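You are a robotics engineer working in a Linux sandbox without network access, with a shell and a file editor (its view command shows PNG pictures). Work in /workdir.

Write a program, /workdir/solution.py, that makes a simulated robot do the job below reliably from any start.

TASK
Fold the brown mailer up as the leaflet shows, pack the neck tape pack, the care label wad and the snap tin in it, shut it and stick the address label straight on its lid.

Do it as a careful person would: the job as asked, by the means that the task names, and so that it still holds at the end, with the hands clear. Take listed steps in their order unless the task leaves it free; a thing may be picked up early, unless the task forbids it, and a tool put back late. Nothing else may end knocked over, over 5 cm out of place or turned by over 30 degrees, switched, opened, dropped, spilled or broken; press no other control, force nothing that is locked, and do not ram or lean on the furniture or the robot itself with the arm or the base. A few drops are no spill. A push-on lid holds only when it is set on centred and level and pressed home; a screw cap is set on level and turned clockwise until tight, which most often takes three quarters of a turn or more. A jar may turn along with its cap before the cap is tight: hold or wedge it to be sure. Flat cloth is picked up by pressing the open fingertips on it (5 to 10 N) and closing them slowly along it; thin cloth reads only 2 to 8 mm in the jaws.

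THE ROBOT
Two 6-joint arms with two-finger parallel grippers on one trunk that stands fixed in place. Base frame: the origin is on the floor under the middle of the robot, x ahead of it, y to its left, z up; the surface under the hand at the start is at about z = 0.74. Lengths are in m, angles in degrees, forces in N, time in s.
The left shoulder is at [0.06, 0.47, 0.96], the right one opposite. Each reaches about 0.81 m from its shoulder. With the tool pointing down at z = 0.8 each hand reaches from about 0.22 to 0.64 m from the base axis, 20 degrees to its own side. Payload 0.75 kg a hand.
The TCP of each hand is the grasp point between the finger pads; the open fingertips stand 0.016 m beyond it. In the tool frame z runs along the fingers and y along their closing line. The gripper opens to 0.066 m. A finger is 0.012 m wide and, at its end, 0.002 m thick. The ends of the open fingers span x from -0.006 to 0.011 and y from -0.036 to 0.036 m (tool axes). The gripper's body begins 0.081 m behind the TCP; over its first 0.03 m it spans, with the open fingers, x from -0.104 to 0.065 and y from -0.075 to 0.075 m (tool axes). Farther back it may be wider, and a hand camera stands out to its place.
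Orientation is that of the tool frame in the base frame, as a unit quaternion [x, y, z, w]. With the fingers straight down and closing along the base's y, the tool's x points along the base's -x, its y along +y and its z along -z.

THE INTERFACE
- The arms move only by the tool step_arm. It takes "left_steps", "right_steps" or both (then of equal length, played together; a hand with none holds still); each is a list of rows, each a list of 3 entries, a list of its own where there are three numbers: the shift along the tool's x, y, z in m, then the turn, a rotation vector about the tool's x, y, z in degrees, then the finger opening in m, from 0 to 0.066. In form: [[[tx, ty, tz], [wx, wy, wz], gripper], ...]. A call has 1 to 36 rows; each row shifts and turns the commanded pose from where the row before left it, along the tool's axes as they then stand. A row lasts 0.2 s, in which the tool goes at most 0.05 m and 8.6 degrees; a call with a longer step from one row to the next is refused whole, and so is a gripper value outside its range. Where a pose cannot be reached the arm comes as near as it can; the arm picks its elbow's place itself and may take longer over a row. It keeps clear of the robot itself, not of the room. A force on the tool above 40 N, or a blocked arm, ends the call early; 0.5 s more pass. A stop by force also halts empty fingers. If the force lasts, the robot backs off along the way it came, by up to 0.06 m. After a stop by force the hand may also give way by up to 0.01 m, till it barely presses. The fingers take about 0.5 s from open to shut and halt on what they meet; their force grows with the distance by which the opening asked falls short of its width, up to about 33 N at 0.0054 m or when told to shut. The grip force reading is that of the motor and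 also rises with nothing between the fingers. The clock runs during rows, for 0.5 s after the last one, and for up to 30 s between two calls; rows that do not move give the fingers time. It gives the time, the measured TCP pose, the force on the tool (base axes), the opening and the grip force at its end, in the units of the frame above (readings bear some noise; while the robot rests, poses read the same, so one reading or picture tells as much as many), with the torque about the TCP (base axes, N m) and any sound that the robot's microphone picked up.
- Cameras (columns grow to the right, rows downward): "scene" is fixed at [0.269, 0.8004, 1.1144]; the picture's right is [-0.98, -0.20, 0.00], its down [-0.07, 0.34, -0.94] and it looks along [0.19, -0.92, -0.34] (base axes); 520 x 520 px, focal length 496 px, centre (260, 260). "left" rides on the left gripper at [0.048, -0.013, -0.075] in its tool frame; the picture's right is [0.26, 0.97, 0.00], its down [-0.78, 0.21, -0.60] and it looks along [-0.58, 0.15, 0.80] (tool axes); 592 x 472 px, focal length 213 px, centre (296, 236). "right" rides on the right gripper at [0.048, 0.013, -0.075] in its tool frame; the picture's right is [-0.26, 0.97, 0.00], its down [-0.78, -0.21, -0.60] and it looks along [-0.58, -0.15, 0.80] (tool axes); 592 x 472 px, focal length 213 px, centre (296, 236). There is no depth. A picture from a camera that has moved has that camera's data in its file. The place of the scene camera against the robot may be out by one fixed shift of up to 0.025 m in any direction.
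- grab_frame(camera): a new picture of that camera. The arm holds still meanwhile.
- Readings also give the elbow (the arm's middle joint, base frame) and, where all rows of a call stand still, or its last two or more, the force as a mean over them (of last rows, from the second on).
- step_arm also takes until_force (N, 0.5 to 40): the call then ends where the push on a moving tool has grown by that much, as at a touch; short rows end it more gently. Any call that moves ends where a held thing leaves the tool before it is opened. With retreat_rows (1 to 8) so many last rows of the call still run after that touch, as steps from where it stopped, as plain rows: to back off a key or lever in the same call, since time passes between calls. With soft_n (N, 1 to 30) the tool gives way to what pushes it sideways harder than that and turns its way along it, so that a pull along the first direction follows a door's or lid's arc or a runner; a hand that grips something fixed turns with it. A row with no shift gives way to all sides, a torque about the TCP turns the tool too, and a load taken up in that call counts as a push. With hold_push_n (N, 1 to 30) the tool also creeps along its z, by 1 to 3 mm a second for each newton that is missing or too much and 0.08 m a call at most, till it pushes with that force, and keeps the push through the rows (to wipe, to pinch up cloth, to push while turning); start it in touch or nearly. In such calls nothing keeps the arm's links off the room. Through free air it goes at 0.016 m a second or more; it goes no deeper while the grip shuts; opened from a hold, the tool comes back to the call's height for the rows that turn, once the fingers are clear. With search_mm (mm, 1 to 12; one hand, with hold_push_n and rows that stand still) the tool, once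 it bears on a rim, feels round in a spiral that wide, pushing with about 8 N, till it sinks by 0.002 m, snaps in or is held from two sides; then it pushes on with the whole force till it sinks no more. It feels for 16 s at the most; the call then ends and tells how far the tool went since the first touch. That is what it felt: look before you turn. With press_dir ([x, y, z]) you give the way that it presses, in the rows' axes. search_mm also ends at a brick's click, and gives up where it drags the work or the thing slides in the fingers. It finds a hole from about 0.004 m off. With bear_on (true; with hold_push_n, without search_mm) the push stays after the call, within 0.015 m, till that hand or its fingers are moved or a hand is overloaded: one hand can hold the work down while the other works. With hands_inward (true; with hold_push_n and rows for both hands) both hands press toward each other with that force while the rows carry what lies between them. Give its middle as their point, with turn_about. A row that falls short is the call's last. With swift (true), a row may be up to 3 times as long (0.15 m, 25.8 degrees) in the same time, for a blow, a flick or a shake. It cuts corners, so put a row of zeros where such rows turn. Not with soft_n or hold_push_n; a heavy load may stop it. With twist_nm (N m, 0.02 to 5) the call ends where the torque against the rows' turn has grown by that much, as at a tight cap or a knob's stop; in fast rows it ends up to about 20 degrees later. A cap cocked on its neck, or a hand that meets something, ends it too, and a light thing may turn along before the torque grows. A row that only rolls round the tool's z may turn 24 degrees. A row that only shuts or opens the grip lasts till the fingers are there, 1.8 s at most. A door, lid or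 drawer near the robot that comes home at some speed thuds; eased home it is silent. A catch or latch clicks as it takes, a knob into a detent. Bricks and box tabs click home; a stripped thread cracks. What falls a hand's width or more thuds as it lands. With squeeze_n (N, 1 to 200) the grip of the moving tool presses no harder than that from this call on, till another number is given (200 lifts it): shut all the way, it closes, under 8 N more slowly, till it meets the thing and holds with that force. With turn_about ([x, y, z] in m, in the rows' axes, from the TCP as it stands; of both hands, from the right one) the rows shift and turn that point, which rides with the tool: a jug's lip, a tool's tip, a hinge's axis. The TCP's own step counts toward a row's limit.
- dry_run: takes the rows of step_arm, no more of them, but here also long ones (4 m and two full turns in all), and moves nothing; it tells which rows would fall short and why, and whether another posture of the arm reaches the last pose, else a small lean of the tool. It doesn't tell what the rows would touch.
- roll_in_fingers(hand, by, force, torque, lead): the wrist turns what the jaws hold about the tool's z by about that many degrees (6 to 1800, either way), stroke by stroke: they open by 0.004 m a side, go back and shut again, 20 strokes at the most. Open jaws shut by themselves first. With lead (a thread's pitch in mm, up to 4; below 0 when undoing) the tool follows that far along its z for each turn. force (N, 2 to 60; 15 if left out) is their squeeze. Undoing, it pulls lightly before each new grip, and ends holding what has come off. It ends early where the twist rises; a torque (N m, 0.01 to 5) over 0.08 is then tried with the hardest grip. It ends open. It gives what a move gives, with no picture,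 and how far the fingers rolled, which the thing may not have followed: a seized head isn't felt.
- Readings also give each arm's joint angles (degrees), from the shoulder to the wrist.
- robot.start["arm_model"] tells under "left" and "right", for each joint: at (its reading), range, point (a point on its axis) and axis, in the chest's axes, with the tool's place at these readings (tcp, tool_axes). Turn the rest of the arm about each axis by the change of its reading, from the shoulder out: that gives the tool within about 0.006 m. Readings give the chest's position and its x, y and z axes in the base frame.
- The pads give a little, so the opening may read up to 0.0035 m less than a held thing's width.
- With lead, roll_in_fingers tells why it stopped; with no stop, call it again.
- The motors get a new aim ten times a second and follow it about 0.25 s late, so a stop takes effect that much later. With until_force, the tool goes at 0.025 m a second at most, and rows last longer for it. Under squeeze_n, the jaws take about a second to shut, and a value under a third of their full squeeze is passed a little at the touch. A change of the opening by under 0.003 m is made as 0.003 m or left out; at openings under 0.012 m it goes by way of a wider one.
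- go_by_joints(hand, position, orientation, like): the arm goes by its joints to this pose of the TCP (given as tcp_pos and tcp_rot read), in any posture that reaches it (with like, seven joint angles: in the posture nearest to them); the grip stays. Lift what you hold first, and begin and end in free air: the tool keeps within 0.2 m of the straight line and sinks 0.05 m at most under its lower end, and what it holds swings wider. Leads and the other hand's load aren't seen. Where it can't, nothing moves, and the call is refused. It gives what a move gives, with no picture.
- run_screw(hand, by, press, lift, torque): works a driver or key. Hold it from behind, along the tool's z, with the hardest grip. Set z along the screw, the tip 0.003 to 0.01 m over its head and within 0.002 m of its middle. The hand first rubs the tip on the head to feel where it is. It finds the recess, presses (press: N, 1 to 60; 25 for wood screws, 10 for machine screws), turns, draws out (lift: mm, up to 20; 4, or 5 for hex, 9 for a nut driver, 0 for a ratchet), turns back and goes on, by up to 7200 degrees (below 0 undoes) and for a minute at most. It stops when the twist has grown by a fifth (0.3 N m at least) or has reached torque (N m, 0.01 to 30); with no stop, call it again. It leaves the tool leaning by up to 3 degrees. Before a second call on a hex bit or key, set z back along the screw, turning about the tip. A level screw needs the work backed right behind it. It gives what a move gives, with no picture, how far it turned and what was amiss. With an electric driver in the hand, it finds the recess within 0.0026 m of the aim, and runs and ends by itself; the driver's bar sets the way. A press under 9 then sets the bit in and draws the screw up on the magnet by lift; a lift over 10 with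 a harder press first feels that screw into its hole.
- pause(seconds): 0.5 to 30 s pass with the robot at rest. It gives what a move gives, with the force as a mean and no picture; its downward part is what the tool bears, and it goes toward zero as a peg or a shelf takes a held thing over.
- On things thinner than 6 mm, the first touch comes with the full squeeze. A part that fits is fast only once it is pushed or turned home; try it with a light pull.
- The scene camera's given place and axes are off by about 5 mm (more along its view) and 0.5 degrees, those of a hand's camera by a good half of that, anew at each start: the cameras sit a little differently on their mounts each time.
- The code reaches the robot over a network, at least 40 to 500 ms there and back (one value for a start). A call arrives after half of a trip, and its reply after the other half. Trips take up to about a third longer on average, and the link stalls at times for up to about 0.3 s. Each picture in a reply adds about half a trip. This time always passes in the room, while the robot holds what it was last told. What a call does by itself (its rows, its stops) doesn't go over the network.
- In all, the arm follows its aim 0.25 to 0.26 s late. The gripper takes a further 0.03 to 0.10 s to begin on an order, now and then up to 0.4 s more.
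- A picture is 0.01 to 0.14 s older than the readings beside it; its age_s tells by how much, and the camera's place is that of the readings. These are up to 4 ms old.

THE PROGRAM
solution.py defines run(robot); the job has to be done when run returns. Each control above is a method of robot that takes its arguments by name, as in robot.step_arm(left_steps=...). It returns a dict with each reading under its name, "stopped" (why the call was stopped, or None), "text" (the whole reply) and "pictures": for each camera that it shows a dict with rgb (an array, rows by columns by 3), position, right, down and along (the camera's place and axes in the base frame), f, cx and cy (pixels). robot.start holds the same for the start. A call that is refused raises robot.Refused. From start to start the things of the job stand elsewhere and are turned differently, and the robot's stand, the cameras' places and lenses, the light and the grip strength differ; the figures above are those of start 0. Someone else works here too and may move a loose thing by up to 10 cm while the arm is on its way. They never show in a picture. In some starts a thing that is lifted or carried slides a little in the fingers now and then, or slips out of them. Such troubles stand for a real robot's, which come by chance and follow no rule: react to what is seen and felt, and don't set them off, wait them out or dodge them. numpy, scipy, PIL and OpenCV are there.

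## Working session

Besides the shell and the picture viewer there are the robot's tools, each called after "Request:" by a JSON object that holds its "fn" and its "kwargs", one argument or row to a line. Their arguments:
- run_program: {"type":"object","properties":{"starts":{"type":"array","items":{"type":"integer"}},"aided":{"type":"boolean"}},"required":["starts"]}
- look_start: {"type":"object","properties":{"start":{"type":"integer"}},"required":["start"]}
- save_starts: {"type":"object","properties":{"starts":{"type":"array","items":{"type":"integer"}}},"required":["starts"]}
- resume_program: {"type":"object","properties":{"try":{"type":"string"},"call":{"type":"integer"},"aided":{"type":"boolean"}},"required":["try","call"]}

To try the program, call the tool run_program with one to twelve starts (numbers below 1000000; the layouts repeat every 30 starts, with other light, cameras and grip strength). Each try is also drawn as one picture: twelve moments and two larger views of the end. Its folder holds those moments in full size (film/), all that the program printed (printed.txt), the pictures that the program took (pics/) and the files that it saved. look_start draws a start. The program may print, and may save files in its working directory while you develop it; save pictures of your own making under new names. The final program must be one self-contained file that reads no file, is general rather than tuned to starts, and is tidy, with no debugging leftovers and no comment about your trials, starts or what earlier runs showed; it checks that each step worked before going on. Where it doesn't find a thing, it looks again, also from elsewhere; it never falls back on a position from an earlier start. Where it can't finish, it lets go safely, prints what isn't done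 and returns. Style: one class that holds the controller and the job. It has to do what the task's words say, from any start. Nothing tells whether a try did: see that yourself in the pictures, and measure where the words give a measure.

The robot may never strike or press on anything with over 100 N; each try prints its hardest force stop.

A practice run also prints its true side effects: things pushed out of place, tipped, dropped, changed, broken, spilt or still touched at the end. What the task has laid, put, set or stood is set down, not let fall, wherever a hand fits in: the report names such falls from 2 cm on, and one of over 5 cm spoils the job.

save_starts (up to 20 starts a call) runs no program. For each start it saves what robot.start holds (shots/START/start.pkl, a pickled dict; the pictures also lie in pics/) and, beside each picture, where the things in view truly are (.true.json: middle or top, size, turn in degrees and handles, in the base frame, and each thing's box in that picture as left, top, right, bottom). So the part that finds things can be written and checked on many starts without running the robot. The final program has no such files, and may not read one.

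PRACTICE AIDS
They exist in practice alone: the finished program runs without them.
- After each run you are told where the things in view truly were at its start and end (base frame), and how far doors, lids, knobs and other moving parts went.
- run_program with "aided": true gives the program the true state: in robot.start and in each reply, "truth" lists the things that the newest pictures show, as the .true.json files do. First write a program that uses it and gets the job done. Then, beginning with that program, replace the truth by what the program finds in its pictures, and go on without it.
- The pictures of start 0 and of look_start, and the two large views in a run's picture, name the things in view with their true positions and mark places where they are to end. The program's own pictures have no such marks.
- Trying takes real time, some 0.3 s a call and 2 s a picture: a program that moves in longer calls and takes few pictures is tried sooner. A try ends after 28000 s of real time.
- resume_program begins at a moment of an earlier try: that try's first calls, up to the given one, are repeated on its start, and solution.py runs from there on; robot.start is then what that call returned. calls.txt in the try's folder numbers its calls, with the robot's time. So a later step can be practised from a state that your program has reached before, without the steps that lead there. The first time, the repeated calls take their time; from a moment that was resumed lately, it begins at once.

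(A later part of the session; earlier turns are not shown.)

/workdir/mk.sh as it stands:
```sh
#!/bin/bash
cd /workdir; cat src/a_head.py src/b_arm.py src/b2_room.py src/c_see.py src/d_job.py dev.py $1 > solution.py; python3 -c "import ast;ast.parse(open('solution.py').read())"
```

```bash
cd /workdir && cat src/c_see.py src/d_job.py dev.py
```

```text
    # ---------------------------------------------------------------- the mailer's shape

    def prepare_model(self):
        """Sample points along all panel edges, and a map of which panel covers each place of the blank."""
        self.cover = np.zeros((1000, 1000), np.uint8)
        points, normals, owners = [], [], []
        outlines = [(i, panel.outline, 1) for i, panel in enumerate(PANELS.values())] + [(0, s, -1) for s in SLOTS]
        for index, outline, way in outlines:
            corners = np.round((outline[:, ::-1] * 2000 + (500, 300)) * 16).astype(np.int32)
            cv2.fillPoly(self.cover, [corners], index + 1 if way > 0 else 0, shift=4)
            way *= np.sign(cv2.contourArea(outline.astype(np.float32), True))
            for a, b in zip(outline, np.roll(outline, -1, 0)):
                length = np.linalg.norm(b - a)
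                if length > 0.006:
                    along = (b - a) / length
                    for x in np.linspace(0.002, length - 0.002, int(length / 0.003)):
                        points.append([*(a + along * x), CARD / 2])
                        normals.append([way * along[1], -way * along[0], 0])
                        owners.append(index)
        self.edge = (np.array(points), np.array(normals), np.array(owners))
        cells = np.argwhere(self.cover[::14, ::14]) * 14
        inside = np.c_[(cells - (300, 500)) / 2000, np.full(len(cells), CARD / 2)]
        self.face = (np.vstack([inside, points[::2]]), np.r_[self.cover[tuple(cells.T)] - 1, owners[::2]])

    @staticmethod
    def folded(angles, box=None):
        """For each panel the rotation and shift that take the flat blank's points to the box frame (or the room)."""
        frames = {}
        for name, panel in PANELS.items():
            if panel.parent is None:
                tilt, heel = ry(angles.get("floor", 0.0)), PANELS["back"].hinge
                shift = heel - tilt @ heel + UP * angles.get("lift", 0.0) / 1000
                frames[name] = (tilt, shift) if box is None else (rz(box[2]) @ tilt, rz(box[2]) @ shift + (*box[:2], TABLE))
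                continue
            turn, shift = frames[panel.parent]
            fold = rot(np.array([panel.out[1], -panel.out[0], 0]) * angles.get(name, 0.0))
            frames[name] = (turn @ fold, shift + turn @ (panel.hinge - fold @ panel.hinge))
        return frames

    def depth_of_card(self, frames, eye, rays):
        """How far along each ray the nearest panel lies (inf where there is none), and which it is."""
        nearest, which = np.full(len(rays), np.inf), np.full(len(rays), -1)
        for index, (turn, shift) in enumerate(frames.values()):
            start, way = turn.T @ (eye - shift), rays @ turn
            for height in (0.0, CARD):
                reach = (height - start[2]) / np.where(abs(way[:, 2]) < 1e-6, 1e-6, way[:, 2])
                cell = np.clip((start[:2] + way[:, :2] * reach[:, None]) * 2000 + (300.5, 500.5), 0, 999).astype(int)
                hit = (self.cover[cell[:, 0], cell[:, 1]] == index + 1) & (reach > 0) & (reach < nearest)
                nearest[hit], which[hit] = reach[hit], index
        return nearest, which

    def to_room(self, point):
        return np.array([*self.box[:2], TABLE]) + rz(self.box[2]) @ np.asarray(point, float)

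    def to_box(self, point):
        return (point - np.array([*self.box[:2], TABLE])) @ rz(self.box[2])

    # ---------------------------------------------------------------- pictures

    @staticmethod
    def given_axes(picture):
        return Rotation.from_matrix(np.stack([picture[k] for k in ("right", "down", "along")], 1)).as_matrix()

    def camera_pose(self, view, errors=None):
        hand = view["camera"]
        if hand == "scene":
            return self.scene_pose or (view["position"], self.given_axes(view))
        errors = self.errors[hand] if errors is None else errors
        p, turn = self.true_pose(hand, view["q"], errors)
        place, axes = self.mount[hand]
        return p + turn @ (place + errors[12:15]), turn @ rot(errors[15:18]) @ axes

    def look(self, camera):
        """A new picture with the camera's true pose and the layers that the fits need."""
        view = dict(self.robot.grab_frame(camera=camera)["pictures"][camera], camera=camera)
        if camera in HANDS:
            place, axes = self.mount[camera]
            turn = self.given_axes(view) @ axes.T
            q = self.solve(camera, view["position"] - turn @ place, turn, self.joints(camera))
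            view["q"] = self.joints(camera) if q is None else q
        view["pose"] = self.camera_pose(view)
        return self.with_layers(view)

    @staticmethod
    def with_layers(view):
        rgb = cv2.GaussianBlur(view["rgb"].astype(np.float32), (0, 0), 0.7)
        dark = cv2.morphologyEx((rgb.max(-1) < 60).astype(np.uint8), cv2.MORPH_OPEN, np.ones((7, 7), np.uint8))
        view.update(blue=rgb[..., 2], brown=(rgb[..., 0] - rgb[..., 2]) / (rgb.sum(-1) + 30),
                    dark=cv2.dilate(dark, np.ones((7, 7), np.uint8)))
        return view

    @staticmethod
    def project(view, points, pose=None):
        """Pixels (column, row) and depth of points in the room."""
        eye, axes = pose or view["pose"]
        local = (points - eye) @ axes
        pixels = view["f"] * local[..., :2] / np.maximum(local[..., 2:], 1e-3) + (view["cx"] - 0.5, view["cy"] - 0.5)
        return pixels, local[..., 2]

    @staticmethod
    def rays(view, pixels, pose=None):
        flat = (np.asarray(pixels, float) - (view["cx"] - 0.5, view["cy"] - 0.5)) / view["f"]
        return unit(np.concatenate([flat, np.ones_like(flat[..., :1])], -1) @ (pose or view["pose"])[1].T)

    @staticmethod
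    def sample(layer, pixels, order=1):
        return map_coordinates(layer, [pixels[..., 1], pixels[..., 0]], order=order, mode="nearest")

    def in_sight(self, view, pixels, depth, margin=3):
        rows, columns = view["dark"].shape
        return (depth > 0.02) & np.all((pixels > margin) & (pixels < (columns - margin - 1, rows - margin - 1)), -1)

    def place_points(self, frames, points, owners):
        turns, shifts = (np.array(part) for part in zip(*frames.values()))
        return np.einsum("nij,nj->ni", turns[owners], points) + shifts[owners]

    def match_outline(self, view, frames, radius, pose=None):
        """Finds the card's outline against its background within so many pixels of where the model has it."""
        pose = pose or view["pose"]
        points, normals, owners = self.edge

        def seen(flat):
            return self.project(view, self.place_points(frames, flat, owners), pose)

        pixels, depth = seen(points)
        across = unit(seen(points + np.cross(normals, UP) * 1e-4)[0] - pixels)[:, ::-1] * (-1, 1)
        across *= np.sign(((seen(points + normals * 1e-4)[0] - pixels) * across).sum(1))[:, None]
        points = points + np.sign(((seen(points + UP * 1e-4)[0] - pixels) * across).sum(1))[:, None] * UP * CARD / 2
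        pixels, depth = seen(points)
        keep = self.in_sight(view, pixels, depth)
        for gap in (1.2, 3.0):
            beside = self.rays(view, pixels + across * gap, pose)
            keep &= np.isinf(self.depth_of_card(frames, pose[0], beside)[0])
        points, owners, pixels, across = points[keep], owners[keep], pixels[keep], across[keep]
        steps = np.arange(-radius - 3, radius + 3.01, 0.5)
        line = pixels[:, None] + across[:, None] * steps[:, None]
        blue, brown, dark = self.sample(view["blue"], line), self.sample(view["brown"], line), self.sample(view["dark"], line, 0)
        slope, steps = blue[:, 7:-5] - blue[:, 5:-7], steps[6:-6]
        fading = np.maximum(brown[:, :-12] - brown[:, 12:], brown[:, 2:-10] - brown[:, 8:-4])
        score = slope * (fading > 0.04) * (dark[:, 6:-6] == 0) * (1 - 0.3 * abs(steps) / radius)
        each, best = np.arange(len(score)), score.argmax(1)
        found = (score[each, best] > 4) & (best > 0) & (best < len(steps) - 1)
        best = np.clip(best, 1, len(steps) - 2)
        a, b, c = (slope[each, best + k] for k in (-1, 0, 1))
        offset = steps[best] + 0.5 * np.clip(0.5 * (a - c) / np.minimum(a - 2 * b + c, -1e-6), -1, 1)
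        return points[found], owners[found], (pixels + across * offset[:, None])[found], across[found]

    @staticmethod
    def adjust(misfit, x, spread, noise=None, rounds=3, prior=None):
        """Gauss-Newton with a prior; with a noise level the misfits are weighed robustly. Gives x and its information."""
        prior = np.zeros(len(x)) if prior is None else prior
        for _ in range(rounds):
            r = misfit(x)
            slopes = np.stack([(misfit(x + step) - r) / 0.01 for step in np.diag(spread * 0.01)], 1)
            weight = np.ones(len(r)) if noise is None else 1 / (1 + (r / noise) ** 2) / (2 * noise) ** 2
            information = slopes.T @ (slopes * weight[:, None]) + np.eye(len(x))
            x = x - spread * np.linalg.solve(information, slopes.T @ (weight * r) + (x - prior) / spread)
        return x, information / np.outer(spread, spread)

    def fit_camera(self, view, spread, radii=(16, 12, 8, 5, 3, 2)):
        """The camera's pose as the mailer's outline tells it, with its information, or None."""
        frames, (eye, axes) = self.folded(self.angles, self.box), view["pose"]
        x = np.zeros(6)
        for radius in radii:
            points, owners, pixels, across = self.match_outline(view, frames, radius, (eye + x[:3], rot(x[3:]) @ axes))
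            if len(points) < 60:
                return None
            placed = self.place_points(frames, points, owners)

            def misfit(y):
                return ((self.project(view, placed, (eye + y[:3], rot(y[3:]) @ axes))[0] - pixels) * across).sum(1)

            x, information = self.adjust(misfit, x, np.repeat(spread, 3), radius / 4, 4)
        if np.median(abs(misfit(x))) > 0.45:
            return None
        return eye + x[:3], rot(x[3:]) @ axes, information

    def fit_mailer(self, views, names=(), shift=0.004, give=10.0, radii=(10, 6, 3, 2)):
        """Refines the mailer's place and the named folds from its outline. Returns how well each is known."""
        start = np.r_[self.box, [self.angles[n] for n in names]]
        spread = np.r_[shift, shift, shift * 400, np.full(len(names), give)]
        x = start.copy()

        def frames_at(y):
            return self.folded({**self.angles, **dict(zip(names, y[3:]))}, y[:3])

        for radius in radii:
            matches = [self.match_outline(view, frames_at(x), radius) for view in views]

            def misfit(y):
                frames = frames_at(y)
                return np.concatenate([((self.project(view, self.place_points(frames, points, owners))[0] - pixels)
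                                        * across).sum(1) for view, (points, owners, pixels, across) in zip(views, matches)])

            x, information = self.adjust(misfit, x, spread, max(radius / 4, 0.7), prior=start)
        self.box = x[:3]
        self.angles.update(zip(names, x[3:]))
        return np.sqrt(np.diag(np.linalg.inv(information)))

    # ---------------------------------------------------------------- finding the blank and calibrating on it

    def top_view(self, view, layer, corner, size, cell, height):
        """A layer of the picture as seen from above on a level plane, and where it is in sight."""
        x, y = np.meshgrid(corner[0] + cell * np.arange(size[0]), corner[1] + cell * np.arange(size[1]), indexing="ij")
        pixels, depth = self.project(view, np.stack([x, y, np.full_like(x, height)], -1))
        maps = np.clip(pixels, -10, 2000).astype(np.float32)
        return cv2.remap(layer, maps, None, cv2.INTER_LINEAR), self.in_sight(view, pixels, depth)

    def find_blank(self, views):
        """Rough place of the flat blank: where its shape covers the most brown and the least of the table."""
        corner, cell, evidence = np.array([-0.2, -0.8]), 0.004, np.zeros((320, 400), np.float32)
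        for view in views:
            brown, seen = self.top_view(view, view["brown"], corner, evidence.shape, cell, TABLE + CARD)
            seen &= self.top_view(view, view["dark"], corner, evidence.shape, cell, TABLE + CARD)[0] == 0
            if seen[80:220, 100:300].sum() > 500:
                low, high = np.percentile(brown[80:220, 100:300][seen[80:220, 100:300]], (15, 97))
                evidence += seen * np.clip((brown - (low + high) / 2) / max(high - low, 0.05) * 4, -1, 1)
        best = (-np.inf,)
        for yaw in range(-180, 180, 3):
            shape = np.zeros((161, 161), np.float32)
            for panel in PANELS.values():
                cv2.fillPoly(shape, [np.round((panel.outline @ rz(yaw)[:2, :2].T / cell + 80)[:, ::-1]).astype(np.int32)], 1)
            shape = 2 * shape - cv2.dilate(shape, np.ones((9, 9), np.uint8))
            _, score, _, (column, row) = cv2.minMaxLoc(cv2.matchTemplate(evidence, shape, cv2.TM_CCORR))
            best = max(best, (score / (shape > 0).sum(), *(corner + cell * (np.array([row, column]) + 80)), yaw))
        self.box = np.array(best[1:])
        return best[0] > 0.6

    def sight_on_blank(self, view, spread):
        """Notes with the picture where the camera stood against the blank."""
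        fit = self.fit_camera(view, spread)
        if fit is None:
            return False
        back = np.kron(np.eye(2), rz(-self.box[2]))
        doubt = back @ np.linalg.inv(fit[2]) @ back.T + np.diag([0.0003] * 3 + [0.06] * 3) ** 2
        view["sighting"] = (self.to_box(fit[0]), rz(-self.box[2]) @ fit[1], np.linalg.inv(np.linalg.cholesky(doubt)))
        return True

    def calibrate(self, views):
        """Solves for both arms' errors and the blank's place from the sightings. Returns each one's misfit."""
        n = len(ARM_SPREAD)
        known = {}

        def misfit(x):
            parts = []
            for index, view in enumerate(views):
                errors = x[:n] if view["camera"] == "left" else x[n:2 * n]
                key = (index, errors.tobytes())
                if key not in known:
                    known[key] = self.camera_pose(view, errors)
                eye, axes = known[key]
                place, turn, weight = view["sighting"]
                back = rz(-x[-1])
                skew = np.degrees(cv2.Rodrigues(back @ axes @ turn.T)[0].ravel())
                parts.append(weight @ np.r_[back @ (eye - (*x[-3:-1], TABLE)) - place, skew])
            return np.concatenate(parts)

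        x = np.r_[self.errors["left"], self.errors["right"], self.box]
        spread = np.r_[ARM_SPREAD, ARM_SPREAD, 0.05, 0.05, 10]
        x = self.adjust(misfit, x, spread, rounds=2, prior=np.r_[np.zeros(2 * n), self.box])[0]
        self.errors, self.box = {"left": x[:n], "right": x[n:2 * n]}, x[-3:]
        for h in HANDS:
            p, turn = self.true_pose(h, self.planned[h])
            self.aim[h] = self.aim[h]._replace(p=p + TIP * turn[:, 2], turn=turn)
        return np.linalg.norm(misfit(x).reshape(-1, 6), axis=1)

    # ---------------------------------------------------------------- the job

    def facing(self, hand, heading, lean=0.0, roll=0.0):
        """Tool axes: fingers down and leant toward the heading, the camera on the side they lean away from."""
        return rz(heading) @ ry(-lean) @ DOWN @ rz(roll)

    def rest_aim(self, hand):
        return Aim(np.array([0.33, SIDE[hand] * 0.36, 0.98]), self.facing(hand, -SIDE[hand] * 40))

    def survey(self):
        """Finds the blank, and uses its known shape to learn where the hands and cameras truly are."""
        for h in sorted(HANDS, key=lambda h: -SIDE[h] * self.aim[h].p[1]):
            self.jump(h, np.array([0.33, SIDE[h] * 0.2, 1.0]), self.facing(h, -SIDE[h] * 25, -8))
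        self.move({h: self.aim[h]._replace(gap=0.0) for h in HANDS}, wait=2)
        views = [self.look(h) for h in HANDS]
        if not self.find_blank(views):
            raise Setback("the mailer was not found")
        self.move({h: self.rest_aim(h) for h in HANDS}, speed=0.2)
        scene = self.look("scene")
        sightings = []
        for h in HANDS:
            s = SIDE[h]
            for u, v, w, heading, lean, roll in ((0.10, 0.05, 0.20, 30, 0, 0), (0.09, -0.02, 0.11, 50, 25, 0),
                                                 (0.04, 0.04, 0.07, 60, 12, 70), (0.02, 0.10, 0.10, 60, -5, 20),
                                                 (0.0, 0.06, 0.08, 60, 10, -45), (0.08, 0.13, 0.06, 50, 15, 80),
                                                 (-0.03, 0.10, 0.13, 70, 20, -20)):
                tip = self.to_room((u, s * v, w))
                for extra in (0, 8, 16, 24, 32):
                    turn = self.facing(h, -s * heading, lean + extra, s * -roll)
                    q = self.joints_for(h, tip, turn)
                    if q is not None and q[2] > 25 and q[1] < 62:
                        self.move({h: Aim(tip, turn)}, speed=0.18, spin=40, wait=1)
                        view = self.look(h)
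                        if self.sight_on_blank(view, (0.01, 3.0)):
                            sightings.append(view)
                        break
            self.move({h: [Aim(self.aim[h].p * (1, 1, 0) + (0, 0, 0.93), self.aim[h].turn), self.rest_aim(h)]}, speed=0.2)
        misfits = self.calibrate(sightings)
        print(len(sightings), np.round(misfits, 1))
        self.sightings = sightings
        self.scene0 = scene


import pickle as _pk, time as _time, os as _os
np.set_printoptions(linewidth=220, suppress=True, precision=1)
class Spy:
    strict=True
    def __init__(s, robot):
        s.r=robot; s.start=robot.start; s.Refused=robot.Refused; s.n=0; s.truth={}; s.last=robot.start; s.note(robot.start); s.pics=0; s.job=None
    def note(s, r):
        for t in r.get('truth') or []: s.truth[t['name'].replace('brown mailer ','')]=dict(t,n=s.n)
    def __getattr__(s, name):
        f=getattr(s.r,name)
        def g(**k):
            r=f(**k); s.n+=1; s.note(r); s.last=r
            if r.get('stopped'):
                say('  STOP',s.n,name,r['stopped'][:110])
                if s.strict: raise SystemExit
            for line in r['text'].split('\n'):
                if not line.startswith(('time_s','left_','right_','chest','left joints','right joints','taken','stopped','stops so far')): say('  text',s.n,line[:160])
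            return r
        return g
_out=open('out.txt','w')
_log=open('moves.pkl','wb')
def say(*a):
    import builtins; builtins.print(*a,file=_out,flush=True)
print=say
SHORT={'front wall':'F','back wall':'B','lid':'L','tuck flap':'T','left front ear':'lfe','left back ear':'lbe','right front ear':'rfe','right back ear':'rbe','left outer wall':'lo','left wall top':'lt','left inner wall':'li','right outer wall':'ro','right wall top':'rt','right inner wall':'ri','left lid wing':'lw','right lid wing':'rw'}
LONG={'front wall':'front','back wall':'back','lid':'lid','tuck flap':'tuck','left outer wall':'left outer','left wall top':'left top','left inner wall':'left inner','right outer wall':'right outer','right wall top':'right top','right inner wall':'right inner','left lid wing':'left wing','right lid wing':'right wing'}
class Dev(MailerJob):
    def __init__(s, robot, state=None):
        s.spy=Spy(robot); s.k=0
        if state is None: super().__init__(s.spy)
        else:
            d=_pk.load(open(state,'rb')); s.__dict__.update(d['d']); s.aim={h:Aim(*a) for h,a in s.aim.items()}; s.spy.n=d['n']; s.spy.truth=d['truth']; s.robot=s.spy; s.prepare_model(); s.truth_obstacles()
    def move(s,paths,**k):
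        ok=super().move(paths,**k)
        if ok:
            for h in paths:
                q=s.joints(h); qc=s.solve(h,*s.command[h],q)
                if qc is not None: _pk.dump((h,q,qc,s.planned[h],s.slack[h].copy(),s.force(h),np.array(s.reading[f'{h}_torque']),k.get('wait',0),k.get('free',True)),_log); _log.flush()
        return ok
    def mark(s, name):
        d={k:v for k,v in s.__dict__.items() if k not in('robot','spy','cover','edge','face','obstacles','k')}
        d['aim']={h:tuple(a) for h,a in s.aim.items()}
        d['reading']={k:v for k,v in s.reading.items() if k!='pictures'}
        _pk.dump(dict(d=d,n=s.spy.n,truth=s.spy.truth),open(f'{name}.pkl','wb')); say('MARK',name,'call',s.spy.n,'t',s.reading['time_s'])
    def tell(s, tag=''):
        T=s.spy.truth; m=T.get('brown mailer'); o=''
        if m: o+=f"box {m['centre']} {m['yaw']+90:.0f} t{m['tilt']} "
        o+=' '.join(f"{SHORT[k]}={t['now']:.0f}"+('' if t['n']==s.spy.n else '?') for k,t in sorted(T.items(),key=lambda kv:list(SHORT).index(kv[0]) if kv[0] in SHORT else 0) if k in SHORT and abs(t['now'])>0.7)
        say(f'[{s.spy.n}]',tag,o,'|',' '.join(f"{h[0]}{s.to_box(s.tip(h)[0])*1000} F{np.round(s.force(h)).astype(int)}" for h in HANDS if s.tip(h)[0][2]<0.96))
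    def snap(s, tag, *cams):
        vs=[]; n0=s.spy.n
        for c in cams or ('scene',):
            v=s.look(c); vs.append(v); s.k+=1
            im=v['rgb'] if c=='scene' else v['rgb'][::-1,::-1]
            im=np.ascontiguousarray(im[...,::-1]); cv2.putText(im,f'{s.k} {tag}',(6,18),0,0.6,(0,255,255),2); cv2.imwrite(f's{s.k:03d}.png',im)
        for t in s.spy.truth.values():
            if t['n']>n0: t['n']=s.spy.n
        s.tell(tag); return vs
    def true_angles(s):
        for k,t in s.spy.truth.items():
            if k in SHORT: s.angles[LONG.get(k,k)]=t['now']
    def B(s,u,v,w): return s.to_room(np.array([u,v,w])/1000)
    def F(s,hand,heading,lean=0,roll=0): return s.facing(hand,heading+s.box[2],lean,roll)
    def go(s,hand,uvw,turn=None,gap=None,push=(0,0,0),**k):
        return s.move({hand:Aim(s.B(*uvw),s.aim[hand].turn if turn is None else turn,gap,push)},**k)
    def path(s,hand,pts,turn=None,gap=None,push=(0,0,0),**k):
        return s.move({hand:[Aim(s.B(*p),s.aim[hand].turn if turn is None else turn,gap,push) for p in pts]},**k)
    def hold(s,hand,u,v,turn,force=6,w=3,top=60):
        s.go(hand,(u,v,top),turn,0); s.go(hand,(u,v,w+5)); s.settle(hand)
        s.go(hand,(u,v,w),push=(0,0,-force),speed=0.02,free=False,wait=1); s.relax(hand)
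    def force(s,h): return np.array(s.reading[f'{h}_wrist_force'])
    def W(s,hand,heading,lean,at):
        c=[s.F(hand,heading,lean,r) for r in (90,-90)]
        return min(c,key=lambda R:abs(s.solve(hand,s.B(*at)-TIP*R[:,2],R)[[3,5]].sum()))
    def fgo(s,hand,pts,turn=None,gap=0.04,fwd=None,**k):
        """moves the rear finger's tip; pts are (u,v,w) or (u,v,w,turn); fwd: tool y sign of the rear finger"""
        aims=[]
        for p in pts:
            R=p[3] if len(p)>3 and p[3] is not None else turn
            aims.append(Aim(s.B(*p[:3])-R[:,1]*fwd*gap/2,R,gap,rz(s.box[2])@p[4] if len(p)>4 else (0,0,0)))
        ok=s.move({hand:aims},**k); t,R=s.tip(hand)
        s.fin=s.to_box(t+R[:,1]*fwd*gap/2)*1000
        say('    finger',s.fin,s.force(hand)); return ok
    def Wv(s,lean,side=0,roll=0): return rz(s.box[2])@ry(-side)@rx(-lean)@DOWN@rz(roll)
    def down(s,aims,force,above=0.05):
        s.move({h:a._replace(p=a.p-a.turn[:,2]*above) for h,a in aims.items()},speed=0.15)
        s.move({h:a._replace(p=a.p+UP*0.004) for h,a in aims.items()},speed=0.08)
        s.move({h:a._replace(push=(0,0,-force)) for h,a in aims.items()},speed=0.02,free=False,wait=1)
    def off(s,*hands,back=0.06):
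        s.move({h:[s.aim[h]._replace(p=s.aim[h].p+UP*0.006,push=(0,0,0))] for h in hands},speed=0.02,free=False)
        s.move({h:s.aim[h]._replace(p=s.aim[h].p-s.aim[h].turn[:,2]*back) for h in hands})
    def ready(s,h): return s.placed(pose((-20,190,170),facing(-75,42),66),SIDE[h])
    def view(s,tag,names=(),**guess):
        for h in HANDS: s.travel(h,s.ready(h))
        vs=s.snap(tag,'left','right'); s.angles.update({k.replace('_',' '):v for k,v in guess.items()})
        sd=s.fit_mailer(vs,names,radii=(20,12,6,3,2)); say('   fit',s.box*(1000,1000,1),{k:round(float(v),1) for k,v in s.angles.items() if v},sd[3:])
        _pk.dump((vs,s.box,dict(s.angles),dict(s.spy.truth)),open(f'view_{tag}.pkl','wb'))
    def truth_obstacles(s):
        pts=[]
        for c,yaw,size in (((0.416,-0.287),-94,(120,118,75)),((0.355,-0.283),-94,(89,44,76)),((0.481,0.392),134,(110,190,26))):
            p=block((-size[0]/2,size[0]/2),(-size[1]/2,size[1]/2),(-size[2],0),8); pts.append(p@rz(yaw).T+(*c,TABLE))
        for z in np.arange(0,0.27,0.01): pts.append(np.c_[np.full(40,0.67+z*0.55),np.linspace(-0.2,0.2,40),np.full(40,TABLE+z)])
        s.obstacles=cKDTree(np.vstack(pts))
```

```bash
cd /workdir && cat e21.py; echo ------; cat e19.py; echo ------; cat e18.py; echo -----; cat e10.py; echo ----; cat mock.py; echo ----; cat design.py
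```

```text
def run(robot):
    j=Dev(robot,'/workdir/runs/038_start5/front2.pkl'); j.box=np.array([0.4015,0.045,2.8]); j.angles.update(back=64,lid=0)
    L,R='left','right'
    j.press_on(L,pose((-15,165,4),facing(-90,15,0),60),14)
    def push(b): return j.touching(pose(j.riding(pose((-104,12,0),DOWN),'front',{'front':b}).p*1000,facing(-15,10,-15),60),'front',{'front':b})
    b0=j.angles['front']-8
    j.reach(R,shifted(push(b0),UP*0.04+(-0.003,0,0))); j.play(R,push(b0),speed=0.05)
    for top in (155,163,171,179):
        j.play(R,*[push(b) for b in np.linspace(b0+10,top,8)],speed=0.06,wait=1,free=False); j.snap(f'at{top}',R)
        b0=70; j.play(R,*[push(b) for b in np.linspace(top,b0,6)],speed=0.08,wait=2); j.snap('rest',R)
        if j.spy.truth['front wall']['now']>87: break
    j.move({R:shifted(j.aim[R],UP*0.06)}); j.let_up(L)
    j.view('front3',('front','back','lid'),front=88); j.mark('front3')
    j.press_on(R,pose((0,125,4),facing(-90,15,0),50),12)
    T=facing(-90,5,0); f=1 if T[0,1]>0 else -1
    def ear(du,v,gap=45,w=22): return pose((-56.6+du,v,w),T,gap,finger=f)
    j.reach(L,ear(-26,128,w=90)); j.play(L,ear(-26,128))
    j.play(L,ear(0,126),ear(16,114),speed=0.05); j.snap('a',L)
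    j.play(L,ear(28,98),speed=0.05); j.snap('b',L)
    for g in (24,18,12,6):
        j.play(L,ear(30,82),ear(26,68),speed=0.05)
        j.play(L,ear(g-2,68,g),speed=0.02,wait=2); j.snap(f'g{g}',L); say('gap',j.reading['left_finger_gap'])
        j.play(L,ear(26,68),ear(30,82),ear(30,100),ear(25,120),speed=0.05,wait=1); j.snap('rest',L)
        if j.spy.truth['left front ear']['now']>84: break
        j.play(L,ear(28,98),speed=0.05)
    j.play(L,ear(25,125,w=90)); j.let_up(R); j.mark('ear1')
------
def run(robot):
    j=Dev(robot,'/workdir/runs/036_start5/tipped.pkl')
    L,R='left','right'; U=170
    def pin(b,skew=33,gap=0,up=0.0): return shifted(j.riding(pose((U,66,1.5),pointing((-sin(skew),-cos(skew),0),np.array((1.,0,0))),gap),'lid',{'back':b}),UP*up)
    j.play(L,pin(55,up=0.03)); j.box=np.array([0.345,0.06,0]); j.play(L,pin(50,up=0.045),pin(33,up=0.055),speed=0.06,wait=2)
    j.angles.update(back=62,floor=30,lift=55,lid=0)
    def wall(tilt,f,lift=0,gap=0,r=-100): return j.riding(pose((r,40,1.5),pointing((cos(12),-sin(12),0),np.array((0,1.,0))),gap),'front',{'floor':tilt,'front':f,'lift':lift})
    a=wall(30,0,55,66); a=a._replace(turn=wall(30,15).turn)
    j.reach(R,drawn_back(a,0.06)); vs=j.snap('before',R,L)
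    say(j.fit_mailer(vs,('floor','back','lift'),radii=(30,20,12,6,3,2)),j.box,{k:round(v,1) for k,v in j.angles.items() if v})
    t,l=j.angles['floor'],j.angles['lift']
    a=wall(t,0,l,66)._replace(turn=wall(t,10).turn)
    j.play(R,drawn_back(a,0.04),a,speed=0.06); say('gap',j.grip(R,0)); j.snap('grasp',R)
    j.grip(L,0.04); j.move({L:shifted(drawn_back(j.aim[L],0.09),UP*0.01)},speed=0.06); j.snap('free',L)
    j.reach(L,pose((0,260,150),facing(-75,40,0),0))
    j.box=np.array([0.39,0.04,0])
    j.play(R,wall(t,28,10),wall(t*0.7,45,-1),wall(t*0.35,62,-2),wall(0,90,-1),speed=0.06); j.snap('90',L)
    j.play(R,wall(0,100),wall(0,115),speed=0.06); j.snap('115',L)
    j.play(R,wall(0,100),wall(0,80),wall(0,72,1),speed=0.06); j.grip(R,0.04); j.move({R:drawn_back(j.aim[R],0.05)})
    j.angles.update(floor=0,lift=0,front=48,back=75)
    j.view('front',('front','back','lid')); j.mark('front')
    j.press_on(L,pose((-15,165,4),facing(-90,15,60)),12)
    def push(b): return j.touching(pose(j.riding(pose((-104,12,0),DOWN),'front',{'front':b}).p*1000,facing(-15,10,-15),60),'front',{'front':b})
    b0=j.angles['front']-10
    j.reach(R,shifted(push(b0),UP*0.04+(-0.005,0,0))); j.play(R,push(b0),speed=0.05)
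    for top in (140,150):
        j.play(R,*[push(b) for b in np.linspace(b0+10,top,8)],speed=0.06,wait=1,free=False); j.snap(f'at{top}',R,L)
        b0=60; j.play(R,*[push(b) for b in np.linspace(top,b0,6)],speed=0.08,wait=2); j.snap('rest',R)
    j.move({R:shifted(j.aim[R],UP*0.06)}); j.let_up(L)
    j.view('front2',('front','back','lid'),front=80); j.mark('front2')
------
def run(robot):
    j=Dev(robot,'/workdir/runs/025_start5/back2.pkl'); j.angles.update(back=0,lid=0)
    L,R='left','right'
    j.press_on(R,pose((-20,45,4),facing(-10,30,90)),14)
    U=170
    def fork(v,a,lift=2,roll=None): return pose((56.6+(U-56.6)*cos(a),v,lift+(U-56.6)*sin(a)),facing(-90,52,90+(0.95*a if roll is None else roll)),40,finger=-1)
    j.reach(L,fork(160,0,50)); j.play(L,fork(145,0,6)); j.play(L,fork(98,0,6),speed=0.05)
    j.play(L,fork(88,7,roll=0),fork(76,14),*[fork(66,a) for a in (22,30,45,60,75,90,100)],speed=0.08,wait=1); j.snap('100',L)
    def pin(b,skew=33,gap=0,up=0.0): return shifted(j.riding(pose((U,66,1.5),pointing((-sin(skew),-cos(skew),0),np.array((1.,0,0))),gap),'lid',{'back':b}),UP*up)
    j.play(L,pin(92,gap=40),speed=0.05); say('gap',j.grip(L,0)); j.snap('pinch',L)
    j.let_up(R); j.reach(R,pose((-30,270,150),facing(-75,40,0),66))
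    j.mark('pinched')
    j.play(L,pin(100,up=0.003),speed=0.05); j.box=np.array([0.385,0.04,0]); j.play(L,pin(110,up=0.003),speed=0.05); j.snap('carried',R)
    for top in (135,143,150):
        j.play(L,*[pin(b,up=0.003) for b in (120,130,top)],speed=0.08,wait=1); j.snap(f'at{top}',R)
        j.play(L,*[pin(b,up=0.012) for b in (130,110,90,70)],speed=0.1,wait=2); j.snap(f'rest',R)
    j.play(L,pin(60),pin(52),speed=0.05,wait=1); j.snap('tipped',R,'scene'); j.mark('tipped')
-----
def run(robot):
    j=Dev(robot,'/workdir/runs/010_start5/cal.pkl')
    j.hold('right',178,-30,j.F('right',55,45),force=15,w=10)
    def W(lean,side=0,roll=0): return rz(j.box[2])@ry(-side)@rx(-lean)@DOWN@rz(roll)
    def go(pts,R=W(14,8),gap=0.04,**k): return j.fgo('left',pts,R,gap,1,**k)
    U=183; D=8; H=7; w0=2
    go([(U,141,60)]); go([(U,141,w0+5)]); j.settle('left')
    go([(U,141,w0),(U,141,w0,None,(0,0,-D))],speed=0.02,free=False,wait=1); w0=j.fin[2]
    go([(U,135,w0,None,(0,-H,-D))],speed=0.02,free=False,wait=1)
    def arc(a,h,d=0,r=53.5): return (U,81.6+r*np.cos(np.radians(a)),w0+r*np.sin(np.radians(a)),None,-h*np.array([0,np.cos(np.radians(a)),np.sin(np.radians(a))])-(0,0,d))
    go([arc(0,H,D*.6),arc(0,H,D*.3),arc(0,H),arc(3,H)]+[arc(a,H) for a in (10,20,30,40,50,60,68)],speed=0.05,free=False); j.snap('68','left')
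    go([arc(62,0,0,70)],speed=0.05,free=False,wait=1); j.snap('off','left')
    if j.spy.truth['left lid wing']['now']<15: return
    j.go('right',(178,-30,50)); j.hold('right',-20,-135,j.F('right',80,15),force=10,w=7)
    go([(U,150,40)],W(52)); go([(U,145,6)],W(52)); go([(U,108,6)],W(52),speed=0.05); j.snap('under','left')
    j.mark('wing')
    def lid(a,r=U-56.6,v=108): return (56.6+r*np.cos(np.radians(a)),v,4+r*np.sin(np.radians(a)),W(52,0,a*0.9))
    go([lid(a) for a in (10,20,30)],speed=0.08); j.snap('30','left','scene')
    go([lid(a) for a in (45,60)],speed=0.08); j.snap('60','scene')
    go([lid(a) for a in (75,90)],speed=0.08); j.snap('90','scene')
    go([lid(a) for a in (105,120)],speed=0.08); j.snap('120','left','scene')
    go([lid(a) for a in (105,90)]+[lid(90,v=160)],speed=0.08); j.snap('off','left','scene')
    j.mark('end')
----
"""runs an experiment's motions without the robot: python3 mock.py eN.py"""
import sys,numpy as np
from off import load
g,_=load()
from scipy.spatial.transform import Rotation
from scipy.spatial import cKDTree
Dev=g['Dev']; Job=g['MailerJob']
class Mock(Dev):
    def __init__(s,robot,state=None):
        class R: start={}; Refused=Exception
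        super().__init__(R(),state); s.robot=s; s.log=[]
    def step_arm(s,**k): return dict(s.reading,stopped=None,left_finger_gap=0.003,right_finger_gap=0.003)
    def pause(s,**k): return s.reading
    def joints(s,h): return s.planned[h]
    def rows_to(s,hand,aims):
        try: out=Job.rows_to(s,hand,aims)
        except g['Setback']:
            for a in aims:
                if s.joints_for(hand,a.p,a.turn) is None: print('  UNREACHABLE',hand,s.to_box(a.p)*1000,s.solve(hand,a.p-0.016*a.turn[:,2],a.turn)); break
            raise
        s.log+=[(hand,a) for a in aims]; return out
    def move(s,paths,**k):
        s.log=[]; Job.move(s,paths,**k)
        import traceback; ln=[f.lineno for f in traceback.extract_stack() if f.filename==sys.argv[1]][-1]
        for h in paths:
            A=[a for hh,a in s.log if hh==h]; H=np.vstack([s.hull(a) for a in A[::2]])
            q=np.array([s.joints_for(h,a.p,a.turn) for a in A[::2]]); R=g['RANGES']
            m=np.c_[np.minimum(q-R[:,0],R[:,1]-q),q[:,2]-25,q[:,4]-8].min(0)
            pl=np.maximum(H[:,0]-0.184,H[:,2]-0.86).min()*1000; ob=s.obstacles.query(H)[0].min()*1000; low=(H[:,2].min()-0.74)*1000
            ot=cKDTree(s.hull(s.aim[g['OTHER'][h]])).query(H)[0].min()*1000
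            w=[f'{n}={v:.0f}' for n,v,lim in ((f'ease(j{m.argmin()})',m.min(),8),('plinth',pl,8),('obst',ob,15),('low',low,8),('other',ot,25)) if v<lim]
            if w: print('  line',ln,h,*w)
        return True
    def look(s,c): return None
    def snap(s,*a): return []
    def tell(s,*a): pass
    def mark(s,*a): pass
    def fit_mailer(s,*a,**k): return np.zeros(9)
    def view(s,tag,names=(),**guess):
        for h in g['HANDS']: s.travel(h,s.ready(h))
        s.angles.update({k.replace('_',' '):v for k,v in guess.items()})
g['Dev']=Mock; g['say']=lambda *a:None
exec(compile(open(sys.argv[1]).read(),sys.argv[1],'exec'),g)
try: g['run'](None); print('mock ok')
except g['Setback'] as e:
    import traceback; print('FAILED line',[f.lineno for f in traceback.extract_tb(e.__traceback__) if f.filename==sys.argv[1]],e)
----
"""offline search for tool orientations (left hand, box frame)"""
from off import *
import numpy as np
from scipy.spatial import cKDTree
from scipy.spatial.transform import Rotation as Ro
g,j=load('/workdir/runs/028_start5/drag.pkl')
globals().update({k:g[k] for k in ('Aim','rz','ry','rx','rot','pose','pointing','sin','cos','TABLE','UP','facing','FINGER','GRIPPER_BODY','PANELS','RANGES','moved','shifted','unit','DOWN')})
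NAMES=list(PANELS)
def Rz(a): return Ro.from_euler('z',np.reshape(a,(-1,1)),degrees=True).as_matrix()
def Ry(a): return Ro.from_euler('y',np.reshape(a,(-1,1)),degrees=True).as_matrix()
def ik(P,R):
    w=P-R[:,:,2]*0.2157-np.array([0.06,0.47,0.96]); up=np.hypot(.06,.3); off=np.arctan2(.06,.3)
    c=((w**2).sum(1)-up**2-.09)/(2*up*.3); bad=abs(c)>1; c=np.clip(c,-1,1); b=np.arccos(c)
    ln=np.arctan2(np.hypot(w[:,0],w[:,1]),w[:,2])-np.arctan2(.3*np.sin(b),up+.3*c)
    wa,q1,q2=np.degrees([np.arctan2(w[:,1],w[:,0]),ln-off,b+off])
    m=np.transpose(Rz(wa)@Ry(q1+q2),(0,2,1))@R
    a,bb,cc=np.degrees([np.arctan2(m[:,1,2],m[:,0,2]),np.arccos(np.clip(m[:,2,2],-1,1)),np.arctan2(m[:,2,1],-m[:,2,0])])
    q=np.c_[-wa,q1,q2,-a,bb,-cc]
    e=np.minimum(np.minimum(q-RANGES[:,0],RANGES[:,1]-q).min(1),np.minimum(q2-25,bb-8)); e[bad]=-50
    return q,e
BOXES=[(0.385,0.0,0),(0.385,0.07,8),(0.385,-0.06,-8)]
def grid(headings=range(-180,180,15),leans=(0,10,20,30,40,50,60,70),rolls=range(-180,180,15)):
    return np.array([(h,l,r) for l in leans for h in (headings if l else [-90]) for r in rolls],float)
def frames(G): return Rz(G[:,0])@Ry(-G[:,1])@DOWN@Rz(G[:,2])
def dense(angles):
    cells=np.argwhere(j.cover[::6,::6])*6
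    pts=np.c_[(cells-(300,500))/2000,np.full(len(cells),0.0015)]; own=j.cover[tuple(cells.T)]-1
    return j.place_points(j.folded(angles),pts,own),own
def evaluate(G,point,angles,gap=0.0,finger=0,panel=None,inside=False,soft=(),others=None,boxes=None,side=1,extra=()):
    """point mm in box frame; side=-1: the right hand (all mirrored by the caller)"""
    R=frames(G); P=np.array(point)/1000-finger*R[:,:,1]*gap/2
    f=FINGER+(0,gap/2,0); f=np.vstack([f,f*(1,-1,1)])
    if panel:
        turn,shift=j.folded(angles)[panel]; flat=(P[:,None]+f@np.transpose(R,(0,2,1))-shift)@turn
        cells=np.clip(flat[...,:2]*2000+(300.5,500.5),0,999).astype(int); on=j.cover[cells[...,0],cells[...,1]]==NAMES.index(panel)+1
        d=0.003-np.where(on,flat[...,2],1).min(1) if inside else -np.where(on,flat[...,2],-1).max(1)
        d=np.clip(d,-0.1,0.1); P=P+d[:,None]*turn[:,2]
    else: d=np.zeros(len(G))
    ease=np.full(len(G),99.);plinth=np.full(len(G),99.)
    body=P[:,None]+GRIPPER_BODY@np.transpose(R,(0,2,1)); fing=P[:,None]+f[f[:,2]<-0.02]@np.transpose(R,(0,2,1))
    for k,b in enumerate(boxes or BOXES):
        o=np.array([*b[:2],TABLE]); q,e=ik(P@rz(b[2]).T+o,rz(b[2])@R); ease=np.minimum(ease,e)
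        if k==0: q0=q
        H=body@rz(b[2]).T+o; plinth=np.minimum(plinth,np.maximum(H[...,0]-0.19,H[...,2]-0.865).min(1)*1000)
    low=body[...,2].min(1)*1000
    ok=(ease>0)&(plinth>-5)&(low>8)&(fing[...,2].min(1)>0.004)
    cb=np.zeros(len(G));cf=np.zeros(len(G));co=np.full(len(G),99.)
    C,own=dense(angles)
    for a in extra:
        c,o=dense({**angles,**a}); C=np.vstack([C,c]); own=np.r_[own,o]
    cb[ok]=cKDTree(C).query(body[ok],distance_upper_bound=0.04,workers=2)[0].min(1).clip(0,0.04)*1000
    keep=~np.isin(own,[NAMES.index(n) for n in list(soft)+([panel] if panel else [])])
    cf[ok]=cKDTree(C[keep]).query(fing[ok],distance_upper_bound=0.03,workers=2)[0].min(1).clip(0,0.03)*1000
    if others is not None: co[ok]=cKDTree(others).query(np.concatenate([body,fing],1)[ok],distance_upper_bound=0.06,workers=2)[0].min(1).clip(0,0.06)*1000
    return dict(ok=ok,ease=ease,plinth=plinth,low=low,cb=cb,cf=cf,co=co,d=abs(d)*1000,q=q0,P=P,R=R,G=G)
def score(E,low=50,dmax=25):
    m=np.c_[E['ease']/15,E['plinth']/20+0.2,E['low']/low,(E['cb']-5)/15,(E['cf']-3)/8,(E['co']-15)/25,2-E['d']/dmax].clip(-1,1)
    return np.where(E['ok'],m.min(1)*2+m.mean(1),-9)
def line(E,i,S): return f"{E['G'][i].astype(int)} S={S[i]:.2f} ease={E['ease'][i]:.0f} pl={E['plinth'][i]:.0f} low={E['low'][i]:.0f} body={E['cb'][i]:.0f} fing={E['cf'][i]:.0f} oth={E['co'][i]:.0f} d={E['d'][i]:.0f} q={E['q'][i].round().astype(int)}"
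def best(Es,n=5,**k):
    """one orientation for all states"""
    Ss=[score(E,**k) for E in Es]; S=np.min(Ss,0)
    for i in np.argsort(-S)[:n]:
        w=int(np.argmin([s[i] for s in Ss])); print('  ',w,line(Es[w],i,Ss[w]))
def chain(Es,tags=None,weight=0.01,step=50,**k):
    Ss=[score(E,**k) for E in Es]; idx=[np.argsort(-S)[:900] for S in Ss]; cost=-Ss[0][idx[0]]; back=[]
    for t in range(1,len(Es)):
        A,B=Es[t-1]['R'][idx[t-1]].reshape(-1,9),Es[t]['R'][idx[t]].reshape(-1,9)
        ang=np.degrees(np.arccos(((A@B.T-1)/2).clip(-1,1))); dq=abs(Es[t-1]['q'][idx[t-1]][:,None]-Es[t]['q'][idx[t]][None]).max(2)
        c=cost[:,None]+weight*ang+(ang>step)*9+(dq>step*1.6)*9; back.append(c.argmin(0)); cost=c.min(0)-Ss[t][idx[t]]
    i=cost.argmin(); path=[i]
    for b in back[::-1]: path.append(b[path[-1]])
    path=[idx[t][i] for t,i in enumerate(path[::-1])]
    for t,i in enumerate(path): print('  ',tags[t] if tags else t,line(Es[t],i,Ss[t]))
    return np.vstack([j.hull(Aim(Es[t]['P'][i],Es[t]['R'][i],0.0)) for t,i in enumerate(path)])
def on(panel,flat,angles):
    t,s=j.folded(angles)[panel]; return (t@(np.array(flat)/1000)+s)*1000
def mirror(angles): return {k.replace('left','X').replace('right','left').replace('X','right'):v for k,v in angles.items()}
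```

```bash
cd /workdir && sed -i 's/j.press_on(R,pose((0,125,4),facing(-90,15,0),50),12)/j.press_on(R,pose((0,150,4),facing(-90,25,0),50),12)/' e21.py && ./mk.sh e21.py && python3 mock.py e21.py
```

```text
  line 9 right ease(j1)=7
  line 10 right ease(j1)=7
  line 14 right obst=14
mock ok
```

Request:
{"fn": "resume_program", "kwargs": {
  "try": "038_start5",
  "call": 159,
  "aided": true
}}

```text
start 5: the program ran to its end; ended at 363 s after 66 calls; force stops 0; side effects: none; picture: runs/040_start5/film.png
truly, at the start (base frame, m): brown mailer middle [0.35, 0.013, 0.741], turned -90.0 degrees; neck tape pack middle [0.432, 0.344, 0.756], turned 131.0 degrees; brown mailer inside top [0.354, 0.013, 0.743], turned -90.0 degrees; care label wad middle [0.531, 0.441, 0.757], turned 138.0 degrees; snap tin middle [0.48, 0.397, 0.757], turned 134.0 degrees; address label middle [0.355, -0.283, 0.816], turned -94.0 degrees; brown mailer front wall middle [0.263, 0.013, 0.741], turned to 0.0 degrees (shut 90.0, open 0.0); brown mailer right front ear middle [0.263, -0.102, 0.741], turned to -0.0 degrees (shut 90.0, open 0.0); trim board middle [0.481, 0.392, 0.744], turned 134.0 degrees; brown mailer right outer wall middle [0.35, -0.112, 0.741], turned to -0.0 degrees (shut 90.0, open 0.0); brown mailer left front ear middle [0.264, 0.128, 0.741], turned to -0.0 degrees (shut 90.0, open 0.0); brown mailer right wall top middle [0.35, -0.147, 0.741], turned to 0.0 degrees (shut 90.0, open 0.0); brown mailer back wall middle [0.439, 0.013, 0.741], turned to -0.0 degrees (shut 90.0, open 0.0); brown mailer left outer wall middle [0.351, 0.138, 0.741], turned to -0.0 degrees (shut 90.0, open 0.0); brown mailer right back ear middle [0.437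, -0.102, 0.741], turned to 0.0 degrees (shut 90.0, open 0.0); brown mailer right inner wall middle [0.35, -0.181, 0.741], turned to 0.0 degrees (shut 90.0, open 0.0)
truly, at the end (base frame, m): brown mailer middle [0.44, 0.049, 0.742], turned -88.0 degrees; neck tape pack middle [0.432, 0.344, 0.756], turned 131.0 degrees; brown mailer inside top [0.444, 0.049, 0.743], turned -88.0 degrees; care label wad middle [0.531, 0.441, 0.757], turned 138.0 degrees; snap tin middle [0.48, 0.397, 0.757], turned 134.0 degrees; address label middle [0.355, -0.283, 0.816], turned -94.0 degrees; brown mailer right inner wall middle [0.447, -0.145, 0.742], turned to 0.1 degrees (shut 90.0, open 0.0); brown mailer right wall top middle [0.446, -0.111, 0.741], turned to 0.0 degrees (shut 90.0, open 0.0); brown mailer left front ear middle [0.376, 0.161, 0.771], turned to 1.5 degrees (shut 90.0, open 0.0); brown mailer right outer wall middle [0.444, -0.076, 0.742], turned to -0.0 degrees (shut 90.0, open 0.0); brown mailer right front ear middle [0.383, -0.068, 0.771], turned to -0.9 degrees (shut 90.0, open 0.0); brown mailer right back ear middle [0.514, -0.063, 0.768], turned to -0.8 degrees (shut 90.0, open 0.0); brown mailer right lid wing middle [0.553, -0.052, 0.848], turned to 0.0 degrees (shut 90.0, open 0.0); brown mailer left outer wall middle [0.435, 0.174, 0.742], turned to 0.0 degrees (shut 90.0, open 0.0); brown mailer left wall top middle [0.434, 0.208, 0.742], turned to 1.0 degrees (shut 90.0, open 0.0); brown mailer front wall middle [0.379, 0.046, 0.772], turned to 82.8 degrees (shut 90.0, open 0.0)
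truly, parts that move: brown mailer front wall turns from 90 (shut) to 0 (open) degrees: 0 at the start, -2.4 to 141.2 on the way, 82.8 at the end; brown mailer right front ear turns from 90 (shut) to 0 (open) degrees: -0 at the start, -7.2 to 0.2 on the way, -0.9 at the end; brown mailer right outer wall turns from 90 (shut) to 0 (open) degrees: -0 at the start, -0 to 0.4 on the way, -0 at the end; brown mailer left front ear turns from 90 (shut) to 0 (open) degrees: -0 at the start, -7.2 to 6.1 on the way, 1.5 at the end; brown mailer right wall top turns from 90 (shut) to 0 (open) degrees: 0 at the start, 0 to 0.1 on the way, 0 at the end; brown mailer back wall turns from 90 (shut) to 0 (open) degrees: -0 at the start, -0 to 66.7 on the way, 63.6 at the end; brown mailer left outer wall turns from 90 (shut) to 0 (open) degrees: -0 at the start, -1.3 to 1.4 on the way, 0 at the end; brown mailer right back ear turns from 90 (shut) to 0 (open) degrees: 0 at the start, -0.9 to 0 on the way, -0.8 at the end
```

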